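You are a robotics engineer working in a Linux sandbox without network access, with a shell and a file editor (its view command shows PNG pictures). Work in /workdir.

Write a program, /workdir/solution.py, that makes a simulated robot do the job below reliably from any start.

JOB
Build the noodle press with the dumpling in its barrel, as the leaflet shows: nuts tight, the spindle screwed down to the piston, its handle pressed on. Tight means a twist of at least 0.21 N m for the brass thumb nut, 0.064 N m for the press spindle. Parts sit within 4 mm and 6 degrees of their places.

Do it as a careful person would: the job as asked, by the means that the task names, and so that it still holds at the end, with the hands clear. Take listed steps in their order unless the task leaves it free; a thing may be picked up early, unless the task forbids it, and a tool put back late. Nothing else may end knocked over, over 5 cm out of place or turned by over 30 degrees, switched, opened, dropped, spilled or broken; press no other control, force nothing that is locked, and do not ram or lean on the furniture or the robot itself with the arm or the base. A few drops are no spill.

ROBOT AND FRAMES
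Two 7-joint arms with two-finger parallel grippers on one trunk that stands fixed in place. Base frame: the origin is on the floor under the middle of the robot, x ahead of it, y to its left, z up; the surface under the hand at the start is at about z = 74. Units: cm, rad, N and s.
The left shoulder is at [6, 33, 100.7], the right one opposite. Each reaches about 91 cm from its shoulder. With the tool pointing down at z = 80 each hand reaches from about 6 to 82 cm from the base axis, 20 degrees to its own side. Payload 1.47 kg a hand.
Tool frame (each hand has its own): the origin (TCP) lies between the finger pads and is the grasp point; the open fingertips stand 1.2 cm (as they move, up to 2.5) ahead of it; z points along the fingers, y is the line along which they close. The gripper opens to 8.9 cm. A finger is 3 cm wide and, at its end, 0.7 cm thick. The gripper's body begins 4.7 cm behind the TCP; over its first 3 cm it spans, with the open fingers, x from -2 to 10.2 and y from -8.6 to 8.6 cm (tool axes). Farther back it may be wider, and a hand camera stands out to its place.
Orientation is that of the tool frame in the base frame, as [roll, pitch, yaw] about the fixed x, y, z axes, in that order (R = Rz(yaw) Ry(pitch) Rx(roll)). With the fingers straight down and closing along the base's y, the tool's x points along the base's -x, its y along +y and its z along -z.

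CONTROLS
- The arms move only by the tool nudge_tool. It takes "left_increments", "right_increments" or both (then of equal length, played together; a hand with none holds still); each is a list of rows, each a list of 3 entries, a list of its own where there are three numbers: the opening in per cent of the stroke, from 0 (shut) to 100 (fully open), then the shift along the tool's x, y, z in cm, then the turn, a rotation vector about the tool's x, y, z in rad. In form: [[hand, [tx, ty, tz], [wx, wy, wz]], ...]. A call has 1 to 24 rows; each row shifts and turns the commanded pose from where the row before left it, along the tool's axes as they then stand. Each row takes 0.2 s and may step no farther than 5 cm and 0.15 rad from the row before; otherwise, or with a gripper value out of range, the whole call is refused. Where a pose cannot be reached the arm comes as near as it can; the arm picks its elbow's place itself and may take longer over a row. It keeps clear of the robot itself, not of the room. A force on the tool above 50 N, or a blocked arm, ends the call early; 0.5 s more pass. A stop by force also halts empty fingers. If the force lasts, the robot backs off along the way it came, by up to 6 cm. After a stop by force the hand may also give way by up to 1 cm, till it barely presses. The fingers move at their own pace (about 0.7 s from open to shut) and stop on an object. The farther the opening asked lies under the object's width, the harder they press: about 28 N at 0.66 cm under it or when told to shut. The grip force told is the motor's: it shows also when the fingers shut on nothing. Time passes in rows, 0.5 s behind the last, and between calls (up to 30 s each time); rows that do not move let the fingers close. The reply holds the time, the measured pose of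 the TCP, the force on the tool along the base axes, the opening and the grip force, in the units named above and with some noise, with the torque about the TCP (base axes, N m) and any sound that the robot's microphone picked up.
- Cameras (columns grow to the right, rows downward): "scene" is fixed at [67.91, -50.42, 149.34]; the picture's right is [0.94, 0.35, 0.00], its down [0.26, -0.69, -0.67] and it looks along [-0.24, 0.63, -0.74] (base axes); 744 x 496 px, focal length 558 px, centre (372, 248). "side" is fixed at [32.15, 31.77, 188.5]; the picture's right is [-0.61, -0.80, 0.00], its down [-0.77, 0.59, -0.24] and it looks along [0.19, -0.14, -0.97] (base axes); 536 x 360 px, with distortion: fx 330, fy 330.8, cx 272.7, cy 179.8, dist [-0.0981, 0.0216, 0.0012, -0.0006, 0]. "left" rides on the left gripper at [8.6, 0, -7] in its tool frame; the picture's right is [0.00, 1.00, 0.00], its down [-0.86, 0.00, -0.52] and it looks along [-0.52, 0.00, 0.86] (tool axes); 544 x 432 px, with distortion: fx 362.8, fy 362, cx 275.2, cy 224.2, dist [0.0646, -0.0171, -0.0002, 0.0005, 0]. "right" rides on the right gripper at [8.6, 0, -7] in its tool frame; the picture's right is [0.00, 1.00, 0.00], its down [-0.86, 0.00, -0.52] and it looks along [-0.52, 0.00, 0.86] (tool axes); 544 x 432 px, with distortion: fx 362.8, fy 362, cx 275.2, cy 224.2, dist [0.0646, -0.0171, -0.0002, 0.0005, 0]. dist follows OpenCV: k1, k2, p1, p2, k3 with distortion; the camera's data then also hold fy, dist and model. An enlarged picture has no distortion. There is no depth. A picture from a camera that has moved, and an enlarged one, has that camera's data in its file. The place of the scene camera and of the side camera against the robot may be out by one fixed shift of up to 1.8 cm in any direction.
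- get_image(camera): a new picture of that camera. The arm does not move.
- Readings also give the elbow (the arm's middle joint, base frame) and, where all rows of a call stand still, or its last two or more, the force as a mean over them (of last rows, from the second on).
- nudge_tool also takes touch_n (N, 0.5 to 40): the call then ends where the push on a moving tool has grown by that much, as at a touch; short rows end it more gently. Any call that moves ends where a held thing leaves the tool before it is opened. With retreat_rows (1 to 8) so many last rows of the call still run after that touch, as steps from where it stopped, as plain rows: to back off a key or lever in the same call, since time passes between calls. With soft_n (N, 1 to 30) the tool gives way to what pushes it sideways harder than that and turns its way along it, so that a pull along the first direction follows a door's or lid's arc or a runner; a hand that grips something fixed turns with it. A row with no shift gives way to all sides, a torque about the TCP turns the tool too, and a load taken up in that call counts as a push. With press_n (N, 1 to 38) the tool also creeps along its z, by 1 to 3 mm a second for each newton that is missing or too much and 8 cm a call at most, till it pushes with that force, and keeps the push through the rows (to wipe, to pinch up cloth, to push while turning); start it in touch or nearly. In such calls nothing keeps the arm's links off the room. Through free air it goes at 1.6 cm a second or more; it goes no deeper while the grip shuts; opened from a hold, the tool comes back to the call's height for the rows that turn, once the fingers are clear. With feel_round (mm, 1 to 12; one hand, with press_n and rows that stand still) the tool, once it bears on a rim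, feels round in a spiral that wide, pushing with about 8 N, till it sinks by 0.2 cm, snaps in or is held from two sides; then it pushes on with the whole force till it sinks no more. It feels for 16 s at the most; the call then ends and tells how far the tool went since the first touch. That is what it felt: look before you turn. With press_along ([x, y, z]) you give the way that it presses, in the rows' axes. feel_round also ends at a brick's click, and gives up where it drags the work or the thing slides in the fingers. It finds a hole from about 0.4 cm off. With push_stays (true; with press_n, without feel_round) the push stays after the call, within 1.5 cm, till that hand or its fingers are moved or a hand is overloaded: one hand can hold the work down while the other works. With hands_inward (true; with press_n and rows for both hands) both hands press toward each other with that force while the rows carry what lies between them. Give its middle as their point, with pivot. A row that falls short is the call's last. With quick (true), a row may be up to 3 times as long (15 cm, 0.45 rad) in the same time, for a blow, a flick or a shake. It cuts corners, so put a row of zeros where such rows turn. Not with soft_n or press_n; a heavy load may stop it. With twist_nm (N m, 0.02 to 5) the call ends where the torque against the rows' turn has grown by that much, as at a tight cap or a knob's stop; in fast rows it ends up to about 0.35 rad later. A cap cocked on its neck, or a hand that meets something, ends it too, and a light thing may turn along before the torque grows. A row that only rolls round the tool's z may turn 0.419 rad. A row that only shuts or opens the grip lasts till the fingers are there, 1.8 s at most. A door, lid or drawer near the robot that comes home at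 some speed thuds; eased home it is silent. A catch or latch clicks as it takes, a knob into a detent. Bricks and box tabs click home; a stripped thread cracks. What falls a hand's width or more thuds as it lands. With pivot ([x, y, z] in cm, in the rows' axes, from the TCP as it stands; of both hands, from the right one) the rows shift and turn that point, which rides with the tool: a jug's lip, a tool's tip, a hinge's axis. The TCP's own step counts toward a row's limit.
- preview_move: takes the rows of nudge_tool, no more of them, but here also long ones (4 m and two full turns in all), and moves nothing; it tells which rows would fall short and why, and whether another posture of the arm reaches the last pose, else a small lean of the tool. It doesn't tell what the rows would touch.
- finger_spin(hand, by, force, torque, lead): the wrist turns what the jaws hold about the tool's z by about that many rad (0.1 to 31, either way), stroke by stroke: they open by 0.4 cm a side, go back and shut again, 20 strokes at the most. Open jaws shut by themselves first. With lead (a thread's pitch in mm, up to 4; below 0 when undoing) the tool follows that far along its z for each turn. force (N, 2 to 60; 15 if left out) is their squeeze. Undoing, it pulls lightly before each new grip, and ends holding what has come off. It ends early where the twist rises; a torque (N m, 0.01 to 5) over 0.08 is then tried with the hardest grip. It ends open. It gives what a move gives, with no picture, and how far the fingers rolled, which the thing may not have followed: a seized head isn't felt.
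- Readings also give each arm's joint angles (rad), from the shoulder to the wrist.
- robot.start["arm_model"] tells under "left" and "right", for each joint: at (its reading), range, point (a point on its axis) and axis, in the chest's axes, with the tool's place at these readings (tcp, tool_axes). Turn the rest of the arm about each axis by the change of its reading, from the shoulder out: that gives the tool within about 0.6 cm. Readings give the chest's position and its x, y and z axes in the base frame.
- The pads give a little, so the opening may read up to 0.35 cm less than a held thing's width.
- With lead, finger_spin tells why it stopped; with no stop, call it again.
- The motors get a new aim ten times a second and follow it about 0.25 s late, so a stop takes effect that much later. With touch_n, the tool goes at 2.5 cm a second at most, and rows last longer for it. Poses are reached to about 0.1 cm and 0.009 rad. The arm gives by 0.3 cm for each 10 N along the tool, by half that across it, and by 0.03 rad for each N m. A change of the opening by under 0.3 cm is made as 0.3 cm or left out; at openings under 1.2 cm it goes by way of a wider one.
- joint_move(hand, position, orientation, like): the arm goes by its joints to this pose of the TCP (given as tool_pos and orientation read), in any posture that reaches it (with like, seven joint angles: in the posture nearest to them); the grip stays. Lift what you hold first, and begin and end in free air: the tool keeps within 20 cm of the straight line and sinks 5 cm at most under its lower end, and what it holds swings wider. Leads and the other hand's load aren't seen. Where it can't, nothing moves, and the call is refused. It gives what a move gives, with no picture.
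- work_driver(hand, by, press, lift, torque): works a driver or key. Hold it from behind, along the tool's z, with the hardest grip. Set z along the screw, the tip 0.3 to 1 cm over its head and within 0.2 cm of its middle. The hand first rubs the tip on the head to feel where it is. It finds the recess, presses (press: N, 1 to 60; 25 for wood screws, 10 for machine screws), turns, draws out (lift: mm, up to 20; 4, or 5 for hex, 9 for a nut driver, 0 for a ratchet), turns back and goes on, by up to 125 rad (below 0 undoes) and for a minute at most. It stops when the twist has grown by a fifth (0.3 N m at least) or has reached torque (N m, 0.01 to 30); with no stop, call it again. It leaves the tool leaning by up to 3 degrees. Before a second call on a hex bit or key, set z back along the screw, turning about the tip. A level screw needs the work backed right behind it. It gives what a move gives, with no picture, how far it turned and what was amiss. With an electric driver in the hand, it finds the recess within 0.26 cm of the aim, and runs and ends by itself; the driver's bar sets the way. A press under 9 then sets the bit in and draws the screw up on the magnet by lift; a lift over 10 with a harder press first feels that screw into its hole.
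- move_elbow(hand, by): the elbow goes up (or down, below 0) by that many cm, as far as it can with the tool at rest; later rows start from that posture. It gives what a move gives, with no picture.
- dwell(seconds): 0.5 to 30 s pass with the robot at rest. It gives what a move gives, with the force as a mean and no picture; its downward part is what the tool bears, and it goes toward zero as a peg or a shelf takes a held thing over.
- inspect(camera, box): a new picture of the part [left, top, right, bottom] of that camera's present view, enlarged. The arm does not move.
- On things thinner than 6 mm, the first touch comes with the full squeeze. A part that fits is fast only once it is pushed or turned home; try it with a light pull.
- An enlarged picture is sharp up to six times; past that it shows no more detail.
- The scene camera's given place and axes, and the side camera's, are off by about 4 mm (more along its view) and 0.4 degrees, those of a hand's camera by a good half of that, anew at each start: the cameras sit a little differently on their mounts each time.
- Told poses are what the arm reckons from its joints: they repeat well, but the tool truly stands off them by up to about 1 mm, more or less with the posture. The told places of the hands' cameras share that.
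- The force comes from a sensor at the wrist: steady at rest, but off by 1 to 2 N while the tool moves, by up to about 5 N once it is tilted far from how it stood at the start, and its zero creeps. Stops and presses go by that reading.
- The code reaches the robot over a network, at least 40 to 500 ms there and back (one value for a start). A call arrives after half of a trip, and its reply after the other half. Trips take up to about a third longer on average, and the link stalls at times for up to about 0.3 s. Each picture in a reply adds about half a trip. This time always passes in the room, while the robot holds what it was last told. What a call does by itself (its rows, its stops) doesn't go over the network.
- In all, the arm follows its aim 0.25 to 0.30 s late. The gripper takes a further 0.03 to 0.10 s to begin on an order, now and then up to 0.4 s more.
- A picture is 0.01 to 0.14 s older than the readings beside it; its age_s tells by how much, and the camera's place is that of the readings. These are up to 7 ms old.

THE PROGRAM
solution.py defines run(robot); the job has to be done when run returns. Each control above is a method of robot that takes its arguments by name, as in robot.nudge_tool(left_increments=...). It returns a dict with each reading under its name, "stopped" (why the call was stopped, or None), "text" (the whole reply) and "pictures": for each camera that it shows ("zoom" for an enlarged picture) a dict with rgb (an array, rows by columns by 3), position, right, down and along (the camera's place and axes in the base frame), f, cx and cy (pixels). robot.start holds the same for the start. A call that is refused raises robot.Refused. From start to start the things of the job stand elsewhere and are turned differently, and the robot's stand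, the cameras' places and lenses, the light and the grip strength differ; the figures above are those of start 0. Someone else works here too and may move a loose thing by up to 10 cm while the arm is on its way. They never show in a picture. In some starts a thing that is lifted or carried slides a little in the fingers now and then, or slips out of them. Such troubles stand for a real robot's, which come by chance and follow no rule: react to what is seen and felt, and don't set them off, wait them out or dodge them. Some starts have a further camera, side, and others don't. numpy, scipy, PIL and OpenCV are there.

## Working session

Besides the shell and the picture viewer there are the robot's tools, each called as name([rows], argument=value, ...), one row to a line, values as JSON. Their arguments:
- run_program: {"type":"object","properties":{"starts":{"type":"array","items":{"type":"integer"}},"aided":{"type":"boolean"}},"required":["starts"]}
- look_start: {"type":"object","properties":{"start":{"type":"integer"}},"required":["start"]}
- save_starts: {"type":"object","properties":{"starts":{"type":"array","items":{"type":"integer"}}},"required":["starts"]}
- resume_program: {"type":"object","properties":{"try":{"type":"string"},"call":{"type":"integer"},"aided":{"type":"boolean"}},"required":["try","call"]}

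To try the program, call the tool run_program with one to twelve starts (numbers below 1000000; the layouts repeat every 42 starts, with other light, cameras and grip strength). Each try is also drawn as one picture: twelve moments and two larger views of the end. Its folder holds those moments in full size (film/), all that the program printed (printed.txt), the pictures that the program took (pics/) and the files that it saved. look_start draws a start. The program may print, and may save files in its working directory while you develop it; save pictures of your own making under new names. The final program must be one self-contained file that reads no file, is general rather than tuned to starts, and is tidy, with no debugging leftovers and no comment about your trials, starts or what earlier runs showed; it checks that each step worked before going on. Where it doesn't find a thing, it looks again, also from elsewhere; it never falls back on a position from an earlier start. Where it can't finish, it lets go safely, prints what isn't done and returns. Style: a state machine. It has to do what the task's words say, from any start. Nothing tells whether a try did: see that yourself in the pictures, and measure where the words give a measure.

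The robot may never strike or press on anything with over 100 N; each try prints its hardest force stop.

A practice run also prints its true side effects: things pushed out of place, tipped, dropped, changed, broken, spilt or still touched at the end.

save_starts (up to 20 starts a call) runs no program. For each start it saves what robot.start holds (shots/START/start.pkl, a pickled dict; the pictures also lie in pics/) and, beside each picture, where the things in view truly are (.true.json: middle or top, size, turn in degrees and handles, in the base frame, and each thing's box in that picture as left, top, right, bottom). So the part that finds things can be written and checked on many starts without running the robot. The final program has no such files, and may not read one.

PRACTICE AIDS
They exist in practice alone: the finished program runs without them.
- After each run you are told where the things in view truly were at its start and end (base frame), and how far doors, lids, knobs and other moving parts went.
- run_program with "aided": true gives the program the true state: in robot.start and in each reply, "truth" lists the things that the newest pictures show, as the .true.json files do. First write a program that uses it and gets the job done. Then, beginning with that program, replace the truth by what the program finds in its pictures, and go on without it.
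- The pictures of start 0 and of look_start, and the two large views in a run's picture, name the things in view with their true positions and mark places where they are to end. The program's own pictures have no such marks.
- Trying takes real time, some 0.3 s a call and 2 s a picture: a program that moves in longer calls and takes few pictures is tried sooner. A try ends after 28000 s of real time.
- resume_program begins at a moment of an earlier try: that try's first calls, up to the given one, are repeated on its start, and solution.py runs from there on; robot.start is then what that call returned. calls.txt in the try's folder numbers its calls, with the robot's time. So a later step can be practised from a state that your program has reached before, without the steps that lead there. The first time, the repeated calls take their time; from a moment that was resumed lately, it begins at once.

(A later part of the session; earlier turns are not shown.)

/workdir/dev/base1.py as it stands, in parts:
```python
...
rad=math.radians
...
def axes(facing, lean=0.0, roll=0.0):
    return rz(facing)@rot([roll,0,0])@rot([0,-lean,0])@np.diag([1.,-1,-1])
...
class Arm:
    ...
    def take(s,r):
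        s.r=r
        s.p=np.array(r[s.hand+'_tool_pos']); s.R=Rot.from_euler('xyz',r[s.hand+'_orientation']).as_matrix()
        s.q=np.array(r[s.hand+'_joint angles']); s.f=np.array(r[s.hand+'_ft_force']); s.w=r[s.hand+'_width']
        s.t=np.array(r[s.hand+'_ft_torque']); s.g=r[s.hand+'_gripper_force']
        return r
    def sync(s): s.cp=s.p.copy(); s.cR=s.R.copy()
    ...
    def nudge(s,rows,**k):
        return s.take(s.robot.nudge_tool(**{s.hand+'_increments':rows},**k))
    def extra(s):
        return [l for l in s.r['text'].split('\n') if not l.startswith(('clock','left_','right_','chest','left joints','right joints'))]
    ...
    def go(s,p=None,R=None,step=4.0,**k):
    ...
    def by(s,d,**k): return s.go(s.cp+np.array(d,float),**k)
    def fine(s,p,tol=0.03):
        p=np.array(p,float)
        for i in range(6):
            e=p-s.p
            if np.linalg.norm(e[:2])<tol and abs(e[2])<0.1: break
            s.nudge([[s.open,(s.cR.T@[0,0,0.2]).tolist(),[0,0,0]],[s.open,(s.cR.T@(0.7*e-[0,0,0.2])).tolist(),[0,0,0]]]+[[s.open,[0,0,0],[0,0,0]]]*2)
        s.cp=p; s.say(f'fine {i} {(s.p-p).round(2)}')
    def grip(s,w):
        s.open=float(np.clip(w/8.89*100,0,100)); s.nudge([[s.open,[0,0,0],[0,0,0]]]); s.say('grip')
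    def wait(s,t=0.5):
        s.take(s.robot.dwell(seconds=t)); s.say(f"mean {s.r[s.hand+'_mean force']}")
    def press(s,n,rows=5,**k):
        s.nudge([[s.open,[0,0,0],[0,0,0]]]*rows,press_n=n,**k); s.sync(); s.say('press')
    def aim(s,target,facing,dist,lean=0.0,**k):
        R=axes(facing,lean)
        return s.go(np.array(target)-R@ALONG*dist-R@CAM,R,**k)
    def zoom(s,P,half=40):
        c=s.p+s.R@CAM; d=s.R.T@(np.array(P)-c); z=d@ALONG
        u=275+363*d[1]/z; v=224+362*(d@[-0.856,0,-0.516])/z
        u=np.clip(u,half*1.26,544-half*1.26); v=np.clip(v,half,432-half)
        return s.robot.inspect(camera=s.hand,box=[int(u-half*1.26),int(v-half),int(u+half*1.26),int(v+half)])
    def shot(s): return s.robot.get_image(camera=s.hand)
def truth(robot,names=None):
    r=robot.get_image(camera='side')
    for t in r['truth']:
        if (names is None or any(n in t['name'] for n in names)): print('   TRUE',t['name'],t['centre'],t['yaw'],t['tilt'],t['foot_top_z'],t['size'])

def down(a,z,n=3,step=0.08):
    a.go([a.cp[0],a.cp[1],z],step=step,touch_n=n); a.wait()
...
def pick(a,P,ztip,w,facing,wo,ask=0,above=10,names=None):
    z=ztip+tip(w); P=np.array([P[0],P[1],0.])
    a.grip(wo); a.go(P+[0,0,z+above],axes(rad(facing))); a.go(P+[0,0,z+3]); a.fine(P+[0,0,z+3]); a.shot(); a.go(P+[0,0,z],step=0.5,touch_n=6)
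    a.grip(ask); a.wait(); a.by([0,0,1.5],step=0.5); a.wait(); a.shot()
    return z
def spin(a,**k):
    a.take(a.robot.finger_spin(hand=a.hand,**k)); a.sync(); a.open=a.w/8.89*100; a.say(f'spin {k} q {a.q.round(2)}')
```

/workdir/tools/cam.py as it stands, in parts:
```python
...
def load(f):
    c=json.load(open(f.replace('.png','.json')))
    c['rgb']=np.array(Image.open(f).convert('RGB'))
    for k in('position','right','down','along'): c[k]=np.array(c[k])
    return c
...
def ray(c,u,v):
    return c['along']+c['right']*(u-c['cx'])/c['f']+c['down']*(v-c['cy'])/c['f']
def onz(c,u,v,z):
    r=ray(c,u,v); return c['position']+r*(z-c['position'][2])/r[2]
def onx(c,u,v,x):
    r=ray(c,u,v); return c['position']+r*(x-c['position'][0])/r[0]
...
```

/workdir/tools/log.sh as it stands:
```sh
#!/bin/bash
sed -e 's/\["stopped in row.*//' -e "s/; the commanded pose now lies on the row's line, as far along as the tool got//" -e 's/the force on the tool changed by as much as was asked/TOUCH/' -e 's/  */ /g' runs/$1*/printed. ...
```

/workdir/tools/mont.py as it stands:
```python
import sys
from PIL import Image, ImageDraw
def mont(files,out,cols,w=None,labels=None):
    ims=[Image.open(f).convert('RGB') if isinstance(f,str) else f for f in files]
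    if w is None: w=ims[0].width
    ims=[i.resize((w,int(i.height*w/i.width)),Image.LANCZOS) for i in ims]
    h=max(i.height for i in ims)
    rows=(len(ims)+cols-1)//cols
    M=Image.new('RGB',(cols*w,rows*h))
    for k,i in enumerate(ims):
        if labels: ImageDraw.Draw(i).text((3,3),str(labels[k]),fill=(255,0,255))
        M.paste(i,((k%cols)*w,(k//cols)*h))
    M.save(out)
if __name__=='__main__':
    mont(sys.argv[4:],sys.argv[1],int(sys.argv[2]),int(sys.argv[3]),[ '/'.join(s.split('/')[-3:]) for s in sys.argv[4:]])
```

View /workdir/v/a.png

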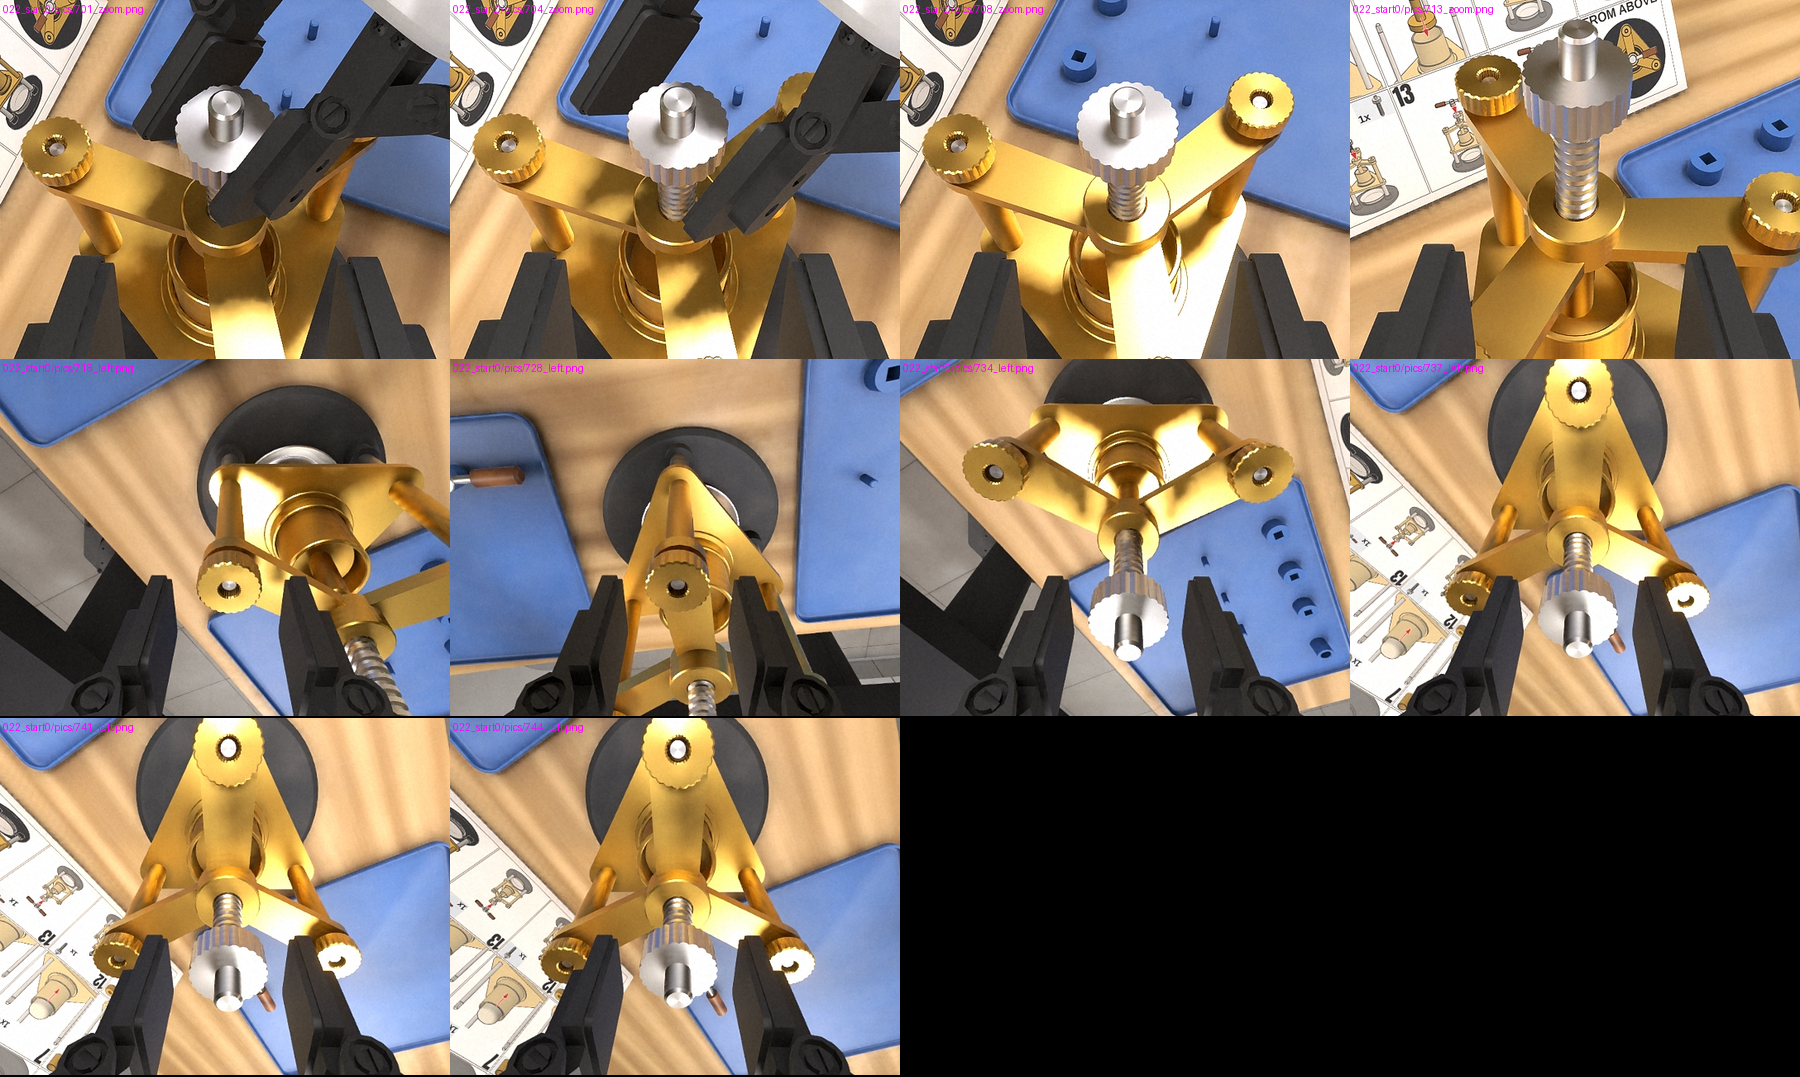

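```bash
cd /workdir; cat > dev/t14.py <<'EOF'
def run(robot):
    L=Arm(robot,'left'); Q=Arm(robot,'right')
    F=np.array([61.2,25,0])
    spin(L,by=31,lead=4,torque=0.05,force=15); robot.inspect(camera='side',box=[230,60,330,140]); truth(robot,['spindle','piston','dump','yoke']); L.shot()
    L.grip(0); L.wait()
    for i in range(16):
        L.nudge([[0,[0,0,0],[0,0,0.05]]]); L.take(robot.dwell(seconds=0.5)); print(i,L.q[6],L.t,L.f,L.p,L.extra())
        if abs(L.t[2])>0.12: break
    print(L.r['text'])
    L.sync(); L.grip(4.4); L.by([0,0,7])
    Q.go([50,-5,108],axes(rad(35),rad(60)))
    Q.aim(F+[0,0,93],rad(20),25,rad(100)); Q.zoom(F+[0,0,93],130)
    Q.go([50,-20,108],axes(rad(35),rad(20)))
    H=np.array([69.7,48,76.5])
    L.go([58,45,108],axes(rad(0))); L.grip(8.89)
    L.aim(H,0,22,rad(30)); L.shot(); L.zoom(H,60)
    L.aim(H,0,24,rad(75)); L.shot(); L.zoom(H,60)
    L.go([58,45,100],axes(rad(0)))
    L.aim(H,rad(80),18,rad(0)); L.shot(); L.zoom(H,60)
EOF
cat dev/base1.py dev/t14.py > solution.py
```

```text
(no output)
```

resume_program(try="022_start0", call=669, aided=true)

```text
start 0: the program ran to its end; ended at 1433 s after 36 calls; force stops 0; side effects: none; picture: runs/023_start0/film.png
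truly, at the start (base frame, cm): cast iron press foot middle [61.2, 25.0, 75.6], turned -90.0 degrees; catch dish middle [49.5, 48.2, 75.2], turned -94.0 degrees; three-cornered plate middle [52.4, 68.5, 74.8], turned -94.0 degrees; three-armed yoke middle [67.8, 67.3, 75.4], turned -94.0 degrees; press leg middle [72.2, 6.5, 84.4], turned -90.0 degrees; brass sleeve middle [62.7, 6.5, 79.1], turned -90.0 degrees; press leg middle [72.2, -1.0, 84.4], turned -90.0 degrees; brass sleeve middle [62.7, -1.0, 79.1], turned -90.0 degrees; press leg middle [72.2, -8.5, 84.4], turned -90.0 degrees; brass sleeve middle [62.7, -8.5, 79.1], turned -90.0 degrees; holed die cup middle [60.4, 46.3, 75.6], turned -94.0 degrees; press barrel middle [62.7, -18.0, 77.5], turned -90.0 degrees; rice dumpling middle [48.7, -18.0, 76.1], turned -90.0 degrees; press piston middle [54.2, -8.5, 77.0], turned -90.0 degrees; brass thumb nut middle [47.2, 6.5, 75.1], turned -90.0 degrees; brass thumb nut middle [47.2, -1.0, 75.1], turned -90.0 degrees
truly, at the end (base frame, cm): cast iron press foot middle [61.2, 25.0, 75.6], turned -90.0 degrees; catch dish middle [61.1, 25.1, 76.2], turned -96.0 degrees; three-cornered plate middle [63.0, 25.1, 83.6], turned -90.0 degrees; three-armed yoke middle [63.0, 25.0, 94.5], turned -90.0 degrees; press leg middle [57.6, 18.8, 85.4], turned -32.0 degrees; brass sleeve middle [68.4, 25.0, 88.7], turned -31.0 degrees; press leg middle [57.6, 31.3, 85.4], turned -61.0 degrees; brass sleeve middle [57.6, 31.2, 88.7], turned -50.0 degrees; press leg middle [68.4, 25.0, 85.4], turned -92.0 degrees; brass sleeve middle [57.5, 18.8, 88.7], turned -50.0 degrees; holed die cup middle [61.2, 25.0, 84.4], turned -94.0 degrees; press barrel middle [61.2, 25.0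, 86.7], turned -90.0 degrees; press piston middle [61.2, 25.0, 89.6], turned -90.0 degrees; brass thumb nut middle [57.6, 18.8, 95.0], turned -116.0 degrees; brass thumb nut middle [57.6, 31.3, 95.0], turned 139.0 degrees; brass thumb nut middle [68.4, 25.0, 95.0], turned 135.0 degrees
26, 0.15]
left_ft_torque: [0.05, 0.04, 0.5]
left_width: 2.93
left_gripper_force: 28.0
left_joint angles: [0.005, 0.29, 0.171, 1.541, -0.061, 1.323, -0.899]
left_elbow: [19.31, 31.99, 127.3]
right_tool_pos: [49.96, -19.95, 107.98]
right_orientation: [3.14, -0.349, 0.609]
right_ft_force: [-0.7, -0.7, 1.0]
right_mean force: [-0.62, -0.85, 1.14]
right_ft_torque: [0.09, -0.09, 0.02]
right_width: 4.48
right_gripper_force: 0.0
right_joint angles: [0.005, -0.33, 0.199, 2.152, 0.236, 1.002, -0.503]
right_elbow: [1.4, -32.0, 130.11]
chest position: [0.0, 0.02, 100.71]
chest axes: [[1.0, 0.0, 0.0], [0.0, 1.0, 0.0], [0.0, 0.0, 1.0]]
[1407.3] left grip p [ 61.21  24.94 101.37] f [ 0.3 -0.3  0.3] t [0.06 0.06 0.01] w 4.45 g 0.0  
[1408.4] left go err [-0.06 -0.02 -0.06] [ 0.    -0.     0.014] q [ 0.01  0.3   0.18  1.32 -0.06  1.53 -0.92] p [ 61.15  24.96 108.31] f [ 0.6 -0.1 -0.8] t [0.02 0.08 0.01] w 4.45 g 0.1  
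[1410.3] right go err [-0.05  0.    0.11] [ 0.001 -0.    -0.004] q [ 0.88 -0.3  -0.12  2.49  1.02 -0.18 -0.97] p [ 49.95  -5.   108.11] f [-0.8 -0.1  2.1] t [-0.11  0.11 -0.04] w 4.48 g 0.1  
[1412.7] right go err [-0.01 -0.04  0.06] [0.    0.005 0.004] q [ 1.6   1.16 -0.54  1.65  1.13 -1.14 -0.1 ] p [47.16 19.85 94.79] f [0.5 0.6 1.6] t [-0.06  0.17 -0.06] w 4.48 g 0.2  
[1417.1] right go err [ 0.   -0.04  0.17] [ 0.004  0.002 -0.   ] q [ 2.37 -0.65 -1.47  1.52  2.41 -1.33 -2.9 ] p [ 50.   -20.04 108.17] f [-0.3 -0.8  1.4] t [ 0.09 -0.02  0.03] w 4.48 g 0.1  
[1419.3] left go err [0.27 0.04 0.05] [0.002 0.003 0.011] q [-0.17  0.21 -0.06  1.46  0.01  1.47 -0.25] p [ 58.27  45.04 108.05] f [ 0.2 -0.3  0.1] t [0.05 0.02 0.  ] w 4.45 g 0.1  
[1420.6] left grip p [ 58.26  45.06 108.06] f [ 0.3 -0.1 -0.2] t [0.02 0.04 0.01] w 8.89 g 0.0  
[1422.5] left go err [ 0.38 -0.1   0.01] [-0.008 -0.002  0.016] q [-0.3   0.36  0.07  2.04  0.42  0.26 -0.64] p [66.55 47.9  88.13] f [ 0.7 -0.6 -0.7] t [0.06 0.05 0.07] w 8.89 g 0.0  
[1425.0] left go err [0.01 0.02 0.09] [ 0.001  0.002 -0.001] q [-1.66  1.55  1.19  2.57 -0.15 -0.92 -1.49] p [57.61 48.02 83.75] f [0.2 0.4 0. ] t [-0.07 -0.03 -0.02] w 8.89 g 0.0  
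[1428.8] left go err [-0.03  0.03 -0.03] [ 0.001  0.006 -0.005] q [-0.98  0.27  0.86  1.71 -0.22  1.25 -0.07] p [57.97 45.03 99.97] f [ 0.5 -0.1  0. ] t [0.02 0.08 0.01] w 8.89 g 0.0  
[1432.3] left go err [-0.03  0.06  0.1 ] [-0.006  0.002 -0.002] q [-0.53  0.81  0.44  1.28 -0.35  1.13  1.33] p [69.79 48.74 85.01] f [ 0.3  0.1 -0.3] t [-0.01  0.04  0.  ] w 8.89 g 0.1
```

```bash
cd /workdir; N=$(ls runs | tail -1); tools/log.sh ${N:0:3} | cut -c1-240 | grep -v 'go err.*[0-9] $' | tail -52; python3 tools/mont.py v/a.png 4 480 $(ls runs/$N/pics/*.png | grep -v side | sort | tail -8); tail -2 runs/$N/calls.txt
```

```text
[1392.0] left spin {'by': 31, 'lead': 4, 'torque': 0.05, 'force': 15} q [ 0.03 0.29 0.14 1.54 -0.05 1.32 -0.62] p [ 61.21 24.97 101.38] f [ 0.5 0.4 -0.2] t [-0.06 0.08 0.01] w 4.45 g 0.1 the twist at the wrist rose to the torque asked for [
 TRUE three-armed yoke [63.0, 25.0, 94.5] -90.0 0 [93.5, 95.5] [15.1, 13.4, 2.0]
 TRUE press piston [61.2, 25.0, 89.6] -90.0 0 [87.0, 92.2] [4.6, 4.6, 5.2]
[1393.5] left grip p [ 61.21 24.97 101.38] f [0.2 0.1 0. ] t [-0.02 0.07 0.01] w 2.89 g 27.5 
[1394.6] left mean [0.21, 0.19, -0.06] p [ 61.21 24.97 101.38] f [0.2 0.2 0. ] t [-0.06 0.07 0. ] w 2.89 g 28.0 
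0 -0.665 [0.02 0.02 0.06] [-0.1 -0.2 0. ] [ 61.21 24.97 101.38] []
1 -0.709 [0.01 0.08 0.1 ] [ 0.4 -0.1 -0.3] [ 61.21 24.97 101.38] []
2 -0.761 [0.03 0.11 0.08] [ 0.5 -0.2 0.1] [ 61.21 24.96 101.37] []
3 -0.806 [-0.02 0.07 0.11] [0.4 0.1 0. ] [ 61.2 24.96 101.37] []
4 -0.855 [-0.02 0.07 0.08] [0.3 0.1 0.1] [ 61.2 24.96 101.36] []
5 -0.899 [0.05 0.04 0.5 ] [ 0.3 -0.3 0.2] [ 61.21 24.98 101.37] []
clock: 1406.3
left_tool_pos: [61.21, 24.98, 101.37]
left_orientation: [3.141, 0.014, -1.084]
left_ft_force: [0.3, -0.3, 0.2]
left_mean force: [0.26, -0.26, 0.15]
left_ft_torque: [0.05, 0.04, 0.5]
left_width: 2.93
left_gripper_force: 28.0
left_joint angles: [0.005, 0.29, 0.171, 1.541, -0.061, 1.323, -0.899]
left_elbow: [19.31, 31.99, 127.3]
right_tool_pos: [49.96, -19.95, 107.98]
right_orientation: [3.14, -0.349, 0.609]
right_ft_force: [-0.7, -0.7, 1.0]
right_mean force: [-0.62, -0.85, 1.14]
right_ft_torque: [0.09, -0.09, 0.02]
right_width: 4.48
right_gripper_force: 0.0
right_joint angles: [0.005, -0.33, 0.199, 2.152, 0.236, 1.002, -0.503]
right_elbow: [1.4, -32.0, 130.11]
chest position: [0.0, 0.02, 100.71]
chest axes: [[1.0, 0.0, 0.0], [0.0, 1.0, 0.0], [0.0, 0.0, 1.0]]
[1407.3] left grip p [ 61.21 24.94 101.37] f [ 0.3 -0.3 0.3] t [0.06 0.06 0.01] w 4.45 g 0.0 
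[1420.6] left grip p [ 58.26 45.06 108.06] f [ 0.3 -0.1 -0.2] t [0.02 0.04 0.01] w 8.89 g 0.0 
704 1432.4 s get_image
705 1432.6 s inspect
```

View /workdir/v/a.png

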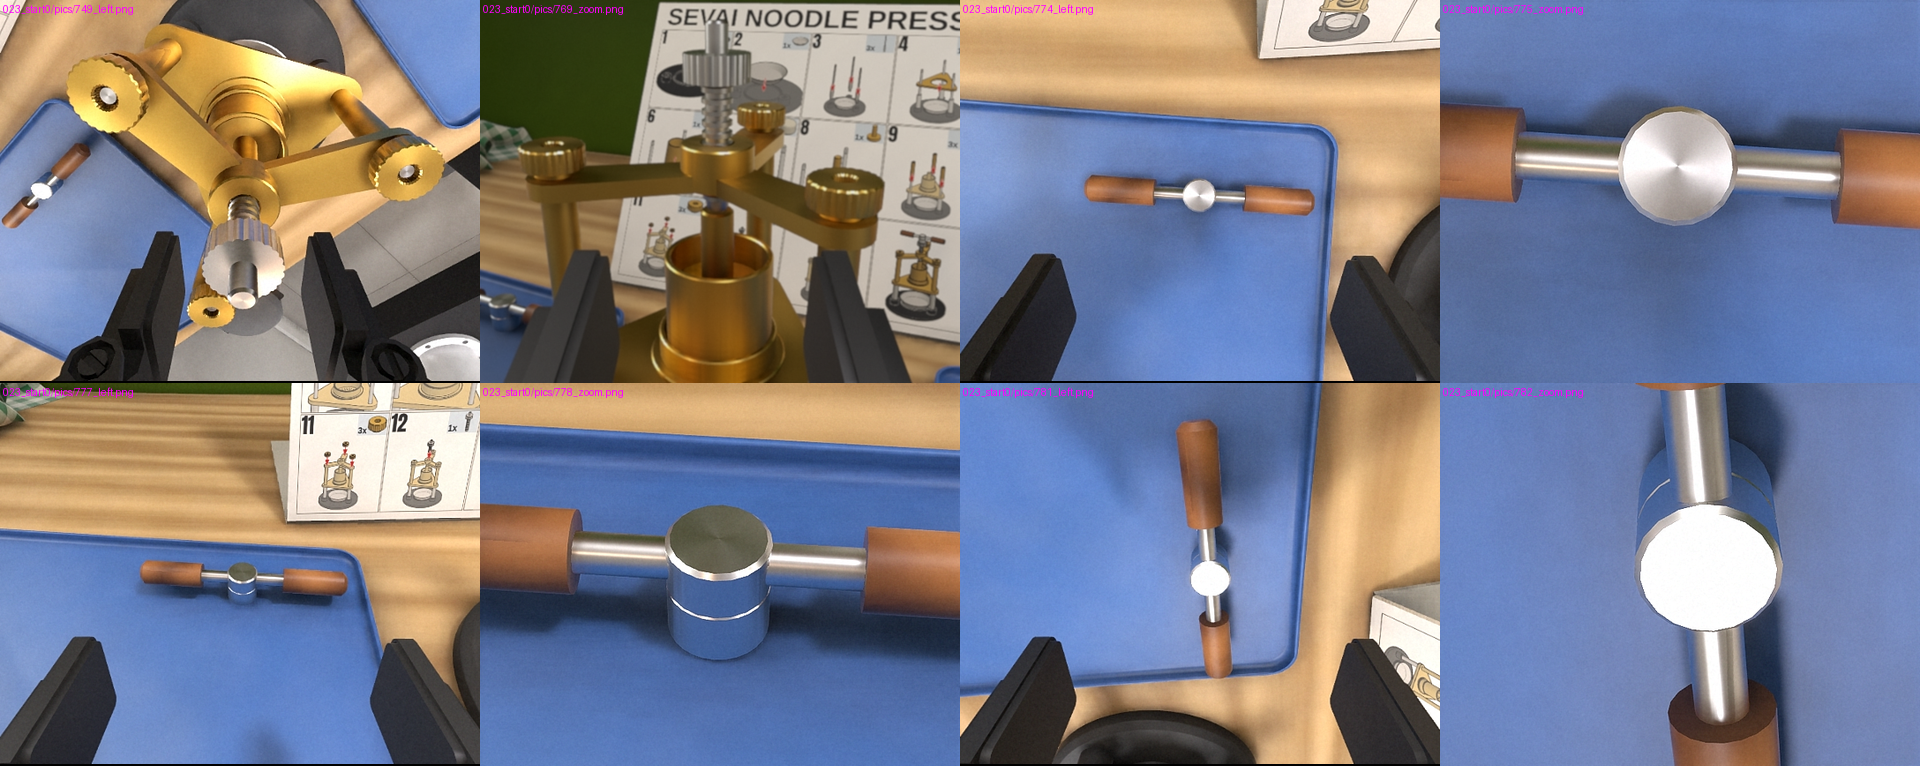

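```bash
cd /workdir; cat > /tmp/m.py <<'EOF'
import sys; sys.path.insert(0,'tools')
from cam import *
D='runs/023_start0/pics/'
k=544/480
obs=[('775_zoom.png',(1677-1440)*k,166*k),('778_zoom.png',(718-480)*k,(538-383)*k),('782_zoom.png',(1708-1440)*k,(571-383)*k)]
A=np.zeros((3,3));b=np.zeros(3)
for f,u,v in obs:
    c=load(D+f); r=ray(c,u,v); r/=np.linalg.norm(r); M=np.eye(3)-np.outer(r,r); A+=M; b+=M@c['position']
P=np.linalg.solve(A,b); print(P)
c=load(D+'775_zoom.png')
print(onz(c,(1618-1440)*k,166*k,P[2]-.1),onz(c,(1737-1440)*k,166*k,P[2]-.1))
print('bar',onz(c,(1518-1440)*k,158*k,P[2]-.8),onz(c,(1838-1440)*k,174*k,P[2]-.8), onz(c,(1560-1440)*k,141*k,P[2]-.8),onz(c,(1560-1440)*k,178*k,P[2]-.8))
print('wood',onz(c,(1500-1440)*k,108*k,P[2]-.8),onz(c,(1500-1440)*k,201*k,P[2]-.8))
c=load(D+'774_left.png')
print('ends',onz(c,(1085-960)*k,186*k,P[2]-.8),onz(c,(1314-960)*k,202*k,P[2]-.8))
c=load(D+'778_zoom.png')
for v in (580,618,659): print(onx(c,(718-480)*k,(v-383)*k,P[0]-1.1))
print('bar z',onx(c,(620-480)*k,(553-383)*k,P[0]+0.12))
EOF
python3 /tmp/m.py
cat > dev/t15.py <<'EOF'
def run(robot):
    L=Arm(robot,'left'); Q=Arm(robot,'right')
    F=np.array([61.2,25,0])
    H=np.array([69.5,48.1,0])
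    z=pick(L,H,75.6,2.2,86,4.0,above=8); L.shot()
    L.go([62,48,106]); L.go(F+[0,0,z+100.7-74.4+1.5],axes(rad(90))); L.go(F+[0,0,z+100.7-74.4+0.5]); L.fine(L.cp); L.shot()
    Q.go([45,-5,108],axes(rad(35),rad(40)))
    Q.aim(F+[0,0,100],rad(35),25,rad(85)); Q.zoom(F+[0,0,100],100)
    down(L,z+99.0-74.4); L.shot(); Q.zoom(F+[0,0,100],100)
    for n in (8,15,22,30,37):
        L.press(n,rows=12); L.wait(); Q.zoom(F+[0,0,100],100)
EOF
```

```text
[70.07514806 48.05385142 76.94393624]
[70.06693547 49.1442777  76.84393624] [70.02978437 46.8939116  76.84393624]
bar [70.24585026 51.13665    76.14393624] [69.83037664 44.89549038 76.14393624] [70.5639669  50.31077044 76.14393624] [69.84188659 50.32440404 76.14393624]
wood [71.22643996 51.46842613 76.14393624] [69.41189388 51.50468657 76.14393624]
ends [70.84230817 56.01253395 76.14393624] [69.45583223 39.99846923 76.14393624]
[68.97514806 48.00491845 76.91207085]
[68.97514806 48.00565511 75.75241784]
[68.97514806 48.0065117  74.40399852]
bar z [70.19514806 50.09573183 76.4541423 ]
```

```bash
cd /workdir; sed -i 's/H=np.array(\[69.5,48.1,0\])/H=np.array([70.05,48.0,0])/; s/pick(L,H,75.6,2.2/pick(L,H,75.3,2.2/' dev/t15.py; sed -i 's/Q.go(\[45,-5,108\],axes(rad(35),rad(40)))/jm(Q,[50,-10,108],axes(rad(35),rad(30)),[0.3,-0.2,0.1,2,0.1,0.8,-0.1])/; s/rad(35),25,rad(85)/rad(50),22,rad(70)/' dev/t15.py; cat dev/base1.py dev/t15.py > solution.py
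```

```text
(no output)
```

resume_program(try="023_start0", call=705, aided=true)

```text
start 0: the program ran to its end; ended at 1501 s after 49 calls; force stops 0; side effects: press spindle is still touched; press handle is still touched; picture: runs/024_start0/film.png
truly, at the start (base frame, cm): cast iron press foot middle [61.2, 25.0, 75.6], turned -90.0 degrees; catch dish middle [49.5, 48.2, 75.2], turned -94.0 degrees; three-cornered plate middle [52.4, 68.5, 74.8], turned -94.0 degrees; three-armed yoke middle [67.8, 67.3, 75.4], turned -94.0 degrees; press leg middle [72.2, 6.5, 84.4], turned -90.0 degrees; brass sleeve middle [62.7, 6.5, 79.1], turned -90.0 degrees; press leg middle [72.2, -1.0, 84.4], turned -90.0 degrees; brass sleeve middle [62.7, -1.0, 79.1], turned -90.0 degrees; press leg middle [72.2, -8.5, 84.4], turned -90.0 degrees; brass sleeve middle [62.7, -8.5, 79.1], turned -90.0 degrees; holed die cup middle [60.4, 46.3, 75.6], turned -94.0 degrees; press barrel middle [62.7, -18.0, 77.5], turned -90.0 degrees; rice dumpling middle [48.7, -18.0, 76.1], turned -90.0 degrees; press piston middle [54.2, -8.5, 77.0], turned -90.0 degrees; brass thumb nut middle [47.2, 6.5, 75.1], turned -90.0 degrees; brass thumb nut middle [47.2, -1.0, 75.1], turned -90.0 degrees
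truly, at the end (base frame, cm): cast iron press foot middle [61.2, 25.0, 75.6], turned -90.0 degrees; catch dish middle [61.1, 25.1, 76.2], turned -96.0 degrees; three-cornered plate middle [63.1, 25.1, 83.6], turned -90.0 degrees; three-armed yoke middle [63.0, 25.0, 94.5], turned -90.0 degrees; press leg middle [57.6, 18.8, 85.4], turned -32.0 degrees; brass sleeve middle [68.4, 24.9, 88.7], turned -31.0 degrees; press leg middle [57.6, 31.3, 85.4], turned -61.0 degrees; brass sleeve middle [57.6, 31.2, 88.7], turned -50.0 degrees; press leg middle [68.4, 25.0, 85.4], turned -92.0 degrees; brass sleeve middle [57.6, 18.8, 88.7], turned -50.0 degrees; holed die cup middle [61.3, 25.0, 84.4], turned -94.0 degrees; press barrel middle [61.3, 25.0, 86.7], turned -90.0 degrees; press piston middle [61.2, 25.0, 89.6], turned -90.0 degrees; brass thumb nut middle [57.6, 18.8, 95.0], turned -116.0 degrees; brass thumb nut middle [57.6, 31.3, 95.0], turned 139.0 degrees; brass thumb nut middle [68.4, 25.0, 95.0], turned 135.0 degrees
2 -0.21  1.45  1.84] p [ 61.31  25.15 105.66] f [ 0.3  0.1 -0.9] t [0.   0.05 0.01] w 2.2 g 27.8  
[1458.9] left go err [0.12 0.03 0.05] [ 0.002 -0.002  0.002] q [-0.38  0.34  0.65  1.45 -0.21  1.43  1.84] p [ 61.32  25.03 104.64] f [ 0.1 -0.1 -1.1] t [0.02 0.02 0.01] w 2.2 g 28.1  
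[1467.5] left fine 5 [ 0.    0.07 -0.01] p [ 61.2   25.07 104.58] f [ 0.2 -0.1 -0.9] t [0.02 0.02 0.01] w 2.2 g 27.9  
[1472.1] right jm [ 0.161 -0.321  0.267  2.225  0.255  0.724 -0.323] p [ 50.04  -9.99 108.07] f [-0.5 -0.7  1.7] t [0.04 0.   0.03] w 4.48 g 0.2  
[1474.4] right go err [ 0.09 -0.07  0.15] [-0.001  0.     0.005] q [-0.05  0.63  1.22  1.92  0.78 -0.55 -1.2 ] p [ 54.75  17.13 106.78] f [0.1 0.7 1.8] t [-0.19  0.12 -0.01] w 4.48 g 0.1  
[1478.3] left go err [-0.03 -0.1   1.1 ] [ 0.002 -0.002  0.002] q [-0.38  0.33  0.65  1.49 -0.2   1.39  1.84] p [ 61.17  24.9  103.49] f [ 0.8 -1.8 -1. ] t [0.02 0.05 0.01] w 2.2 g 27.5 stopped in row 15 (left hand): the force on the tool changed by as much as was asked; the commanded pose now lies on the row's line, as far along as the tool got ["stopped in row 15 (left hand): the force on the tool changed by as much as was asked; the commanded pose now lies on the row's line, as far along as the tool got"]
[1479.4] left mean [0.89, -1.92, -0.55] p [ 61.17  24.91 103.54] f [ 1.4 -2.4 -0.1] t [-0.05  0.03  0.01] w 2.2 g 28.0  
[1482.8] left press p [ 61.19  24.94 102.93] f [-0.3 -2.4  6.6] t [0.06 0.1  0.01] w 2.2 g 27.9  
[1483.9] left mean [-0.3, -2.36, 6.66] p [ 61.19  24.94 102.93] f [-0.2 -2.3  6.7] t [0.04 0.11 0.01] w 2.2 g 27.4  
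[1487.1] left press p [ 61.19  24.9  102.83] f [-3.4 -1.3 15.3] t [ 0.04  0.27 -0.01] w 2.2 g 27.9  ['heard: snap']
[1488.2] left mean [-3.38, -1.35, 15.19] p [ 61.19  24.9  102.83] f [-3.3 -1.4 15.2] t [ 0.06  0.26 -0.01] w 2.2 g 27.9  
[1491.4] left press p [ 61.22  24.87 102.61] f [-5.9 -0.8 21.3] t [ 0.08  0.32 -0.03] w 2.17 g 28.0  
[1492.5] left mean [-5.84, -0.84, 21.34] p [ 61.22  24.87 102.61] f [-5.9 -1.  21.4] t [ 0.11  0.31 -0.04] w 2.17 g 27.6  
[1495.7] left press p [ 61.22  24.88 102.02] f [-7.4  0.1 29. ] t [ 0.08  0.56 -0.02] w 2.17 g 28.0  
[1496.8] left mean [-7.26, 0.07, 28.89] p [ 61.23  24.88 102.02] f [-7.4  0.2 29. ] t [ 0.07  0.57 -0.02] w 2.17 g 27.8  
[1500.0] left press p [ 61.24  24.87 102.01] f [-9.4  1.  36.3] t [ 0.08  0.78 -0.04] w 2.17 g 28.1  
[1501.1] left mean [-9.47, 0.88, 36.17] p [ 61.24  24.87 102.01] f [-9.4  0.9 36.1] t [ 0.1   0.76 -0.05] w 2.17 g 27.9
```

```bash
cd /workdir; N=$(ls runs | tail -1); tools/log.sh ${N:0:3} | cut -c1-260 | grep -v 'go err.*[0-9] $' | tail -52; python3 tools/mont.py v/a.png 4 450 $(ls runs/$N/pics/*.png | grep -v side | sort | tail -12); tail -2 runs/$N/calls.txt
```

```text
[1434.6] left grip p [69.79 48.74 84.98] f [ 0.2 0. -0.2] t [0.01 0.03 0. ] w 3.99 g 0.1 
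[1445.1] left fine 5 [0.07 0. 0.01] p [70.12 48. 80.8 ] f [ 0.3 -0.2 0.2] t [0.04 0.05 0. ] w 3.99 g 0.0 
[1448.1] left grip p [70.06 47.97 77.76] f [ 0.8 -0.1 0.2] t [0.01 0.09 0.01] w 2.2 g 27.8 
[1449.2] left mean [0.67, -0.1, 0.03] p [70.06 47.97 77.76] f [ 0.7 -0.1 0. ] t [0. 0.07 0.01] w 2.2 g 28.0 
[1451.6] left mean [0.15, -0.29, -0.52] p [70.05 48.01 79.28] f [ 0. -0.2 -0.6] t [0.04 0.01 0. ] w 2.2 g 28.3 
[1467.5] left fine 5 [ 0. 0.07 -0.01] p [ 61.2 25.07 104.58] f [ 0.2 -0.1 -0.9] t [0.02 0.02 0.01] w 2.2 g 27.9 
[1472.1] right jm [ 0.161 -0.321 0.267 2.225 0.255 0.724 -0.323] p [ 50.04 -9.99 108.07] f [-0.5 -0.7 1.7] t [0.04 0. 0.03] w 4.48 g 0.2 
[1478.3] left go err [-0.03 -0.1 1.1 ] [ 0.002 -0.002 0.002] q [-0.38 0.33 0.65 1.49 -0.2 1.39 1.84] p [ 61.17 24.9 103.49] f [ 0.8 -1.8 -1. ] t [0.02 0.05 0.01] w 2.2 g 27.5 stopped in row 15 (left hand): TOUCH 
[1479.4] left mean [0.89, -1.92, -0.55] p [ 61.17 24.91 103.54] f [ 1.4 -2.4 -0.1] t [-0.05 0.03 0.01] w 2.2 g 28.0 
[1482.8] left press p [ 61.19 24.94 102.93] f [-0.3 -2.4 6.6] t [0.06 0.1 0.01] w 2.2 g 27.9 
[1483.9] left mean [-0.3, -2.36, 6.66] p [ 61.19 24.94 102.93] f [-0.2 -2.3 6.7] t [0.04 0.11 0.01] w 2.2 g 27.4 
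[1487.1] left press p [ 61.19 24.9 102.83] f [-3.4 -1.3 15.3] t [ 0.04 0.27 -0.01] w 2.2 g 27.9 ['heard: snap']
[1488.2] left mean [-3.38, -1.35, 15.19] p [ 61.19 24.9 102.83] f [-3.3 -1.4 15.2] t [ 0.06 0.26 -0.01] w 2.2 g 27.9 
[1491.4] left press p [ 61.22 24.87 102.61] f [-5.9 -0.8 21.3] t [ 0.08 0.32 -0.03] w 2.17 g 28.0 
[1492.5] left mean [-5.84, -0.84, 21.34] p [ 61.22 24.87 102.61] f [-5.9 -1. 21.4] t [ 0.11 0.31 -0.04] w 2.17 g 27.6 
[1495.7] left press p [ 61.22 24.88 102.02] f [-7.4 0.1 29. ] t [ 0.08 0.56 -0.02] w 2.17 g 28.0 
[1496.8] left mean [-7.26, 0.07, 28.89] p [ 61.23 24.88 102.02] f [-7.4 0.2 29. ] t [ 0.07 0.57 -0.02] w 2.17 g 27.8 
[1500.0] left press p [ 61.24 24.87 102.01] f [-9.4 1. 36.3] t [ 0.08 0.78 -0.04] w 2.17 g 28.1 
[1501.1] left mean [-9.47, 0.88, 36.17] p [ 61.24 24.87 102.01] f [-9.4 0.9 36.1] t [ 0.1 0.76 -0.05] w 2.17 g 27.9 
753 1501.1 s dwell
754 1501.2 s inspect
```

View /workdir/v/a.png

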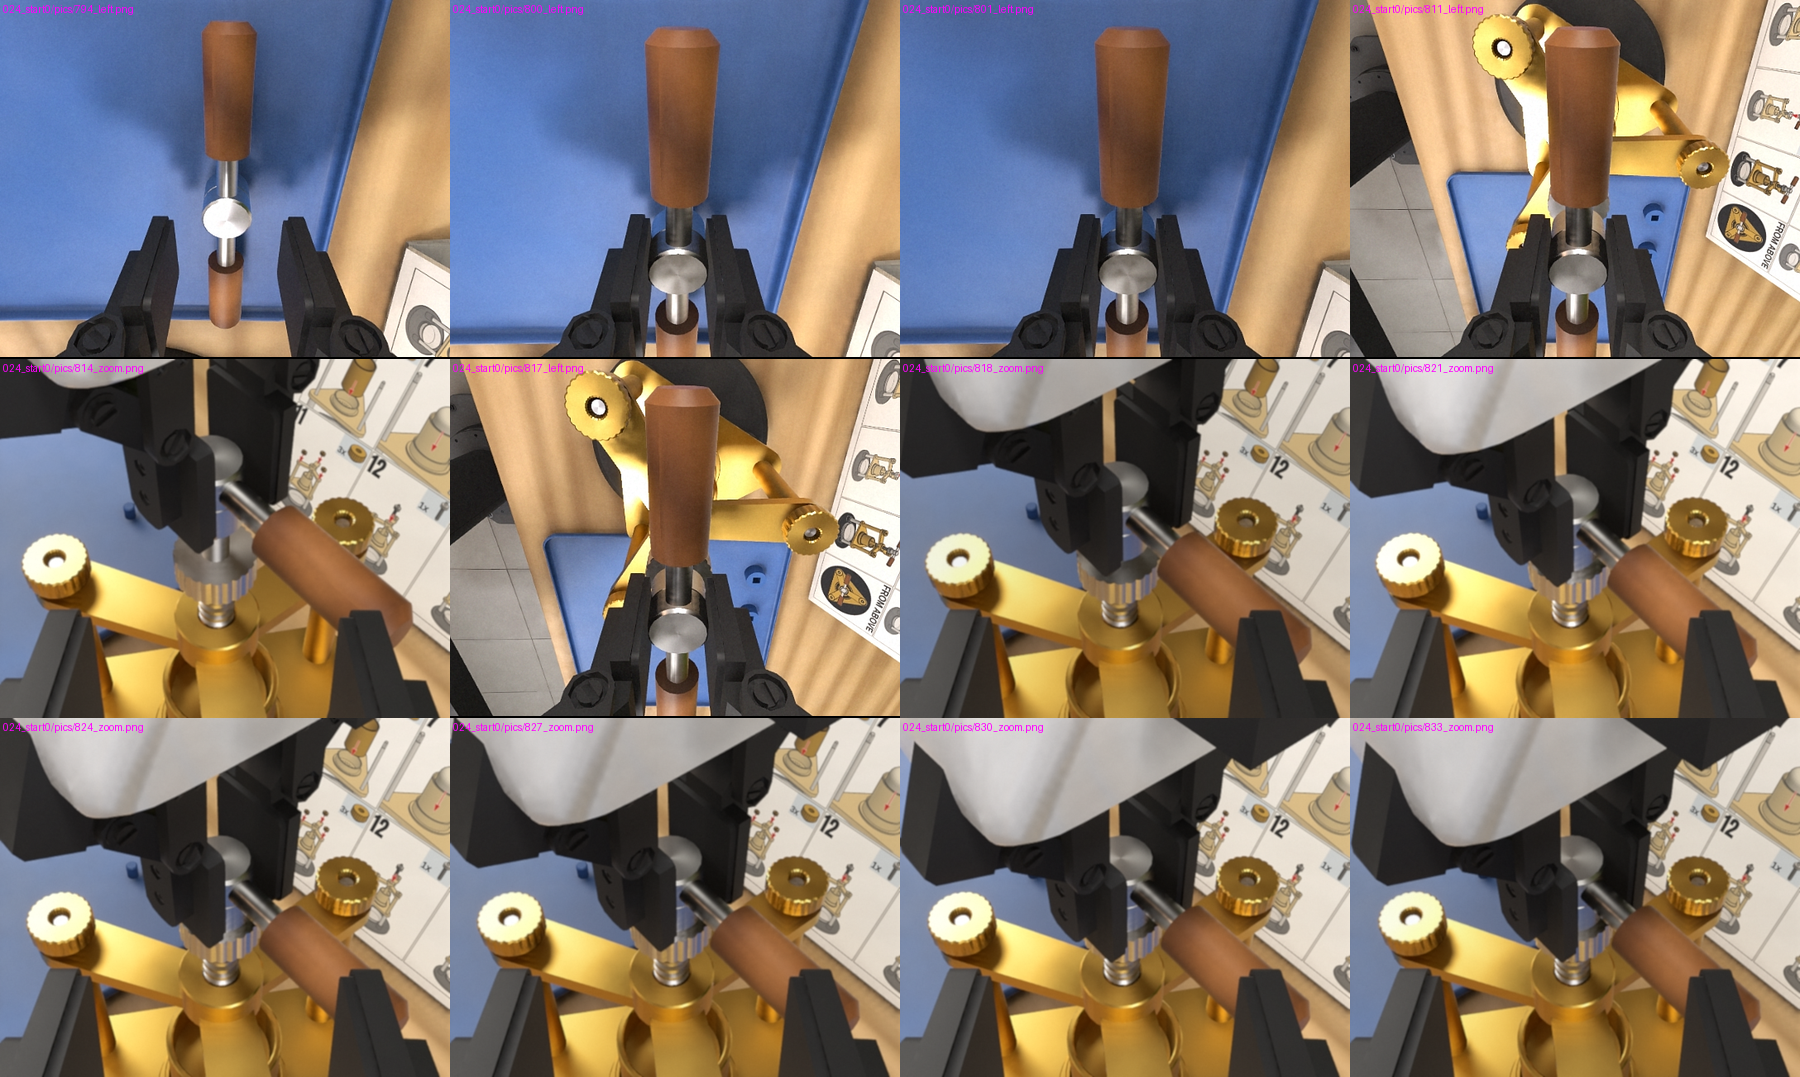

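```bash
cd /workdir; for r in 016 018 019 020 021 022 023 024; do d=$(ls -d runs/${r}_*); echo $d $(stat -c '%y' $d/printed.txt | cut -c12-19) $(ls $d/pics/*.png | wc -l); done; stat -c '%y %n' dev/t*.py | cut -c12-19,36-; cat runs/024_start0/pics/$(ls runs/024_start0/pics | grep zoom.json | head -1); cat runs/024_start0/pics/$(ls runs/024_start0/pics | grep left.json | head -1); ls runs/024_start0
```

```text
runs/016_start0 02:16:38 22
runs/018_start0 02:27:41 33
runs/019_start0 02:37:45 25
runs/020_start0 02:56:48 11
runs/021_start0 03:23:40 19
runs/022_start0 03:49:24 15
runs/023_start0 03:59:30 11
runs/024_start0 04:08:25 13
00:35:58 dev/t1.py
02:28:42 dev/t10.py
02:41:03 dev/t11.py
02:58:13 dev/t12.py
03:31:42 dev/t13.py
03:51:29 dev/t14.py
04:02:06 dev/t15.py
00:41:54 dev/t2.py
00:51:02 dev/t3.py
00:54:15 dev/t4.py
01:03:04 dev/t5.py
02:10:16 dev/t6.py
02:12:46 dev/t7.py
02:17:45 dev/t8.py
02:22:15 dev/t9.py
{"position": [71.17, 57.12, 92.04], "right": [0.9851, -0.1717, 0.0025], "down": [-0.1483, -0.8438, 0.5157], "along": [-0.0864, -0.5084, -0.8568], "f": 1310.4, "cx": 274.4, "cy": 218.2, "age_s": 0.02}{"position": [70.62, 56.44, 87.82], "right": [0.9977, -0.0671, -0.0007], "down": [-0.0571, -0.8545, 0.5164], "along": [-0.0353, -0.5152, -0.8564], "f": 362.8, "cx": 275.2, "cy": 224.2, "fy": 362.0, "dist": [0.0646, -0.0171, -0.0002, 0.0005, 0], "model": "radial", "age_s": 0.035}calls.txt
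film
film.png
pics
printed.txt
solution.py
```

```bash
cd /workdir; python3 tools/mont.py v/a.png 4 480 $(for n in 1 3 5 7 9 11 13 17 19 23 25 29 31 33 37 38; do ls shots/$n/pics/*scene.png; done); python3 tools/mont.py v/b.png 4 420 $(for n in 1 5 9 13 19 25; do ls shots/$n/pics/*left.png shots/$n/pics/*right.png; done); ls shots/*/pics/*side.png | wc -l
```

```text
42
```

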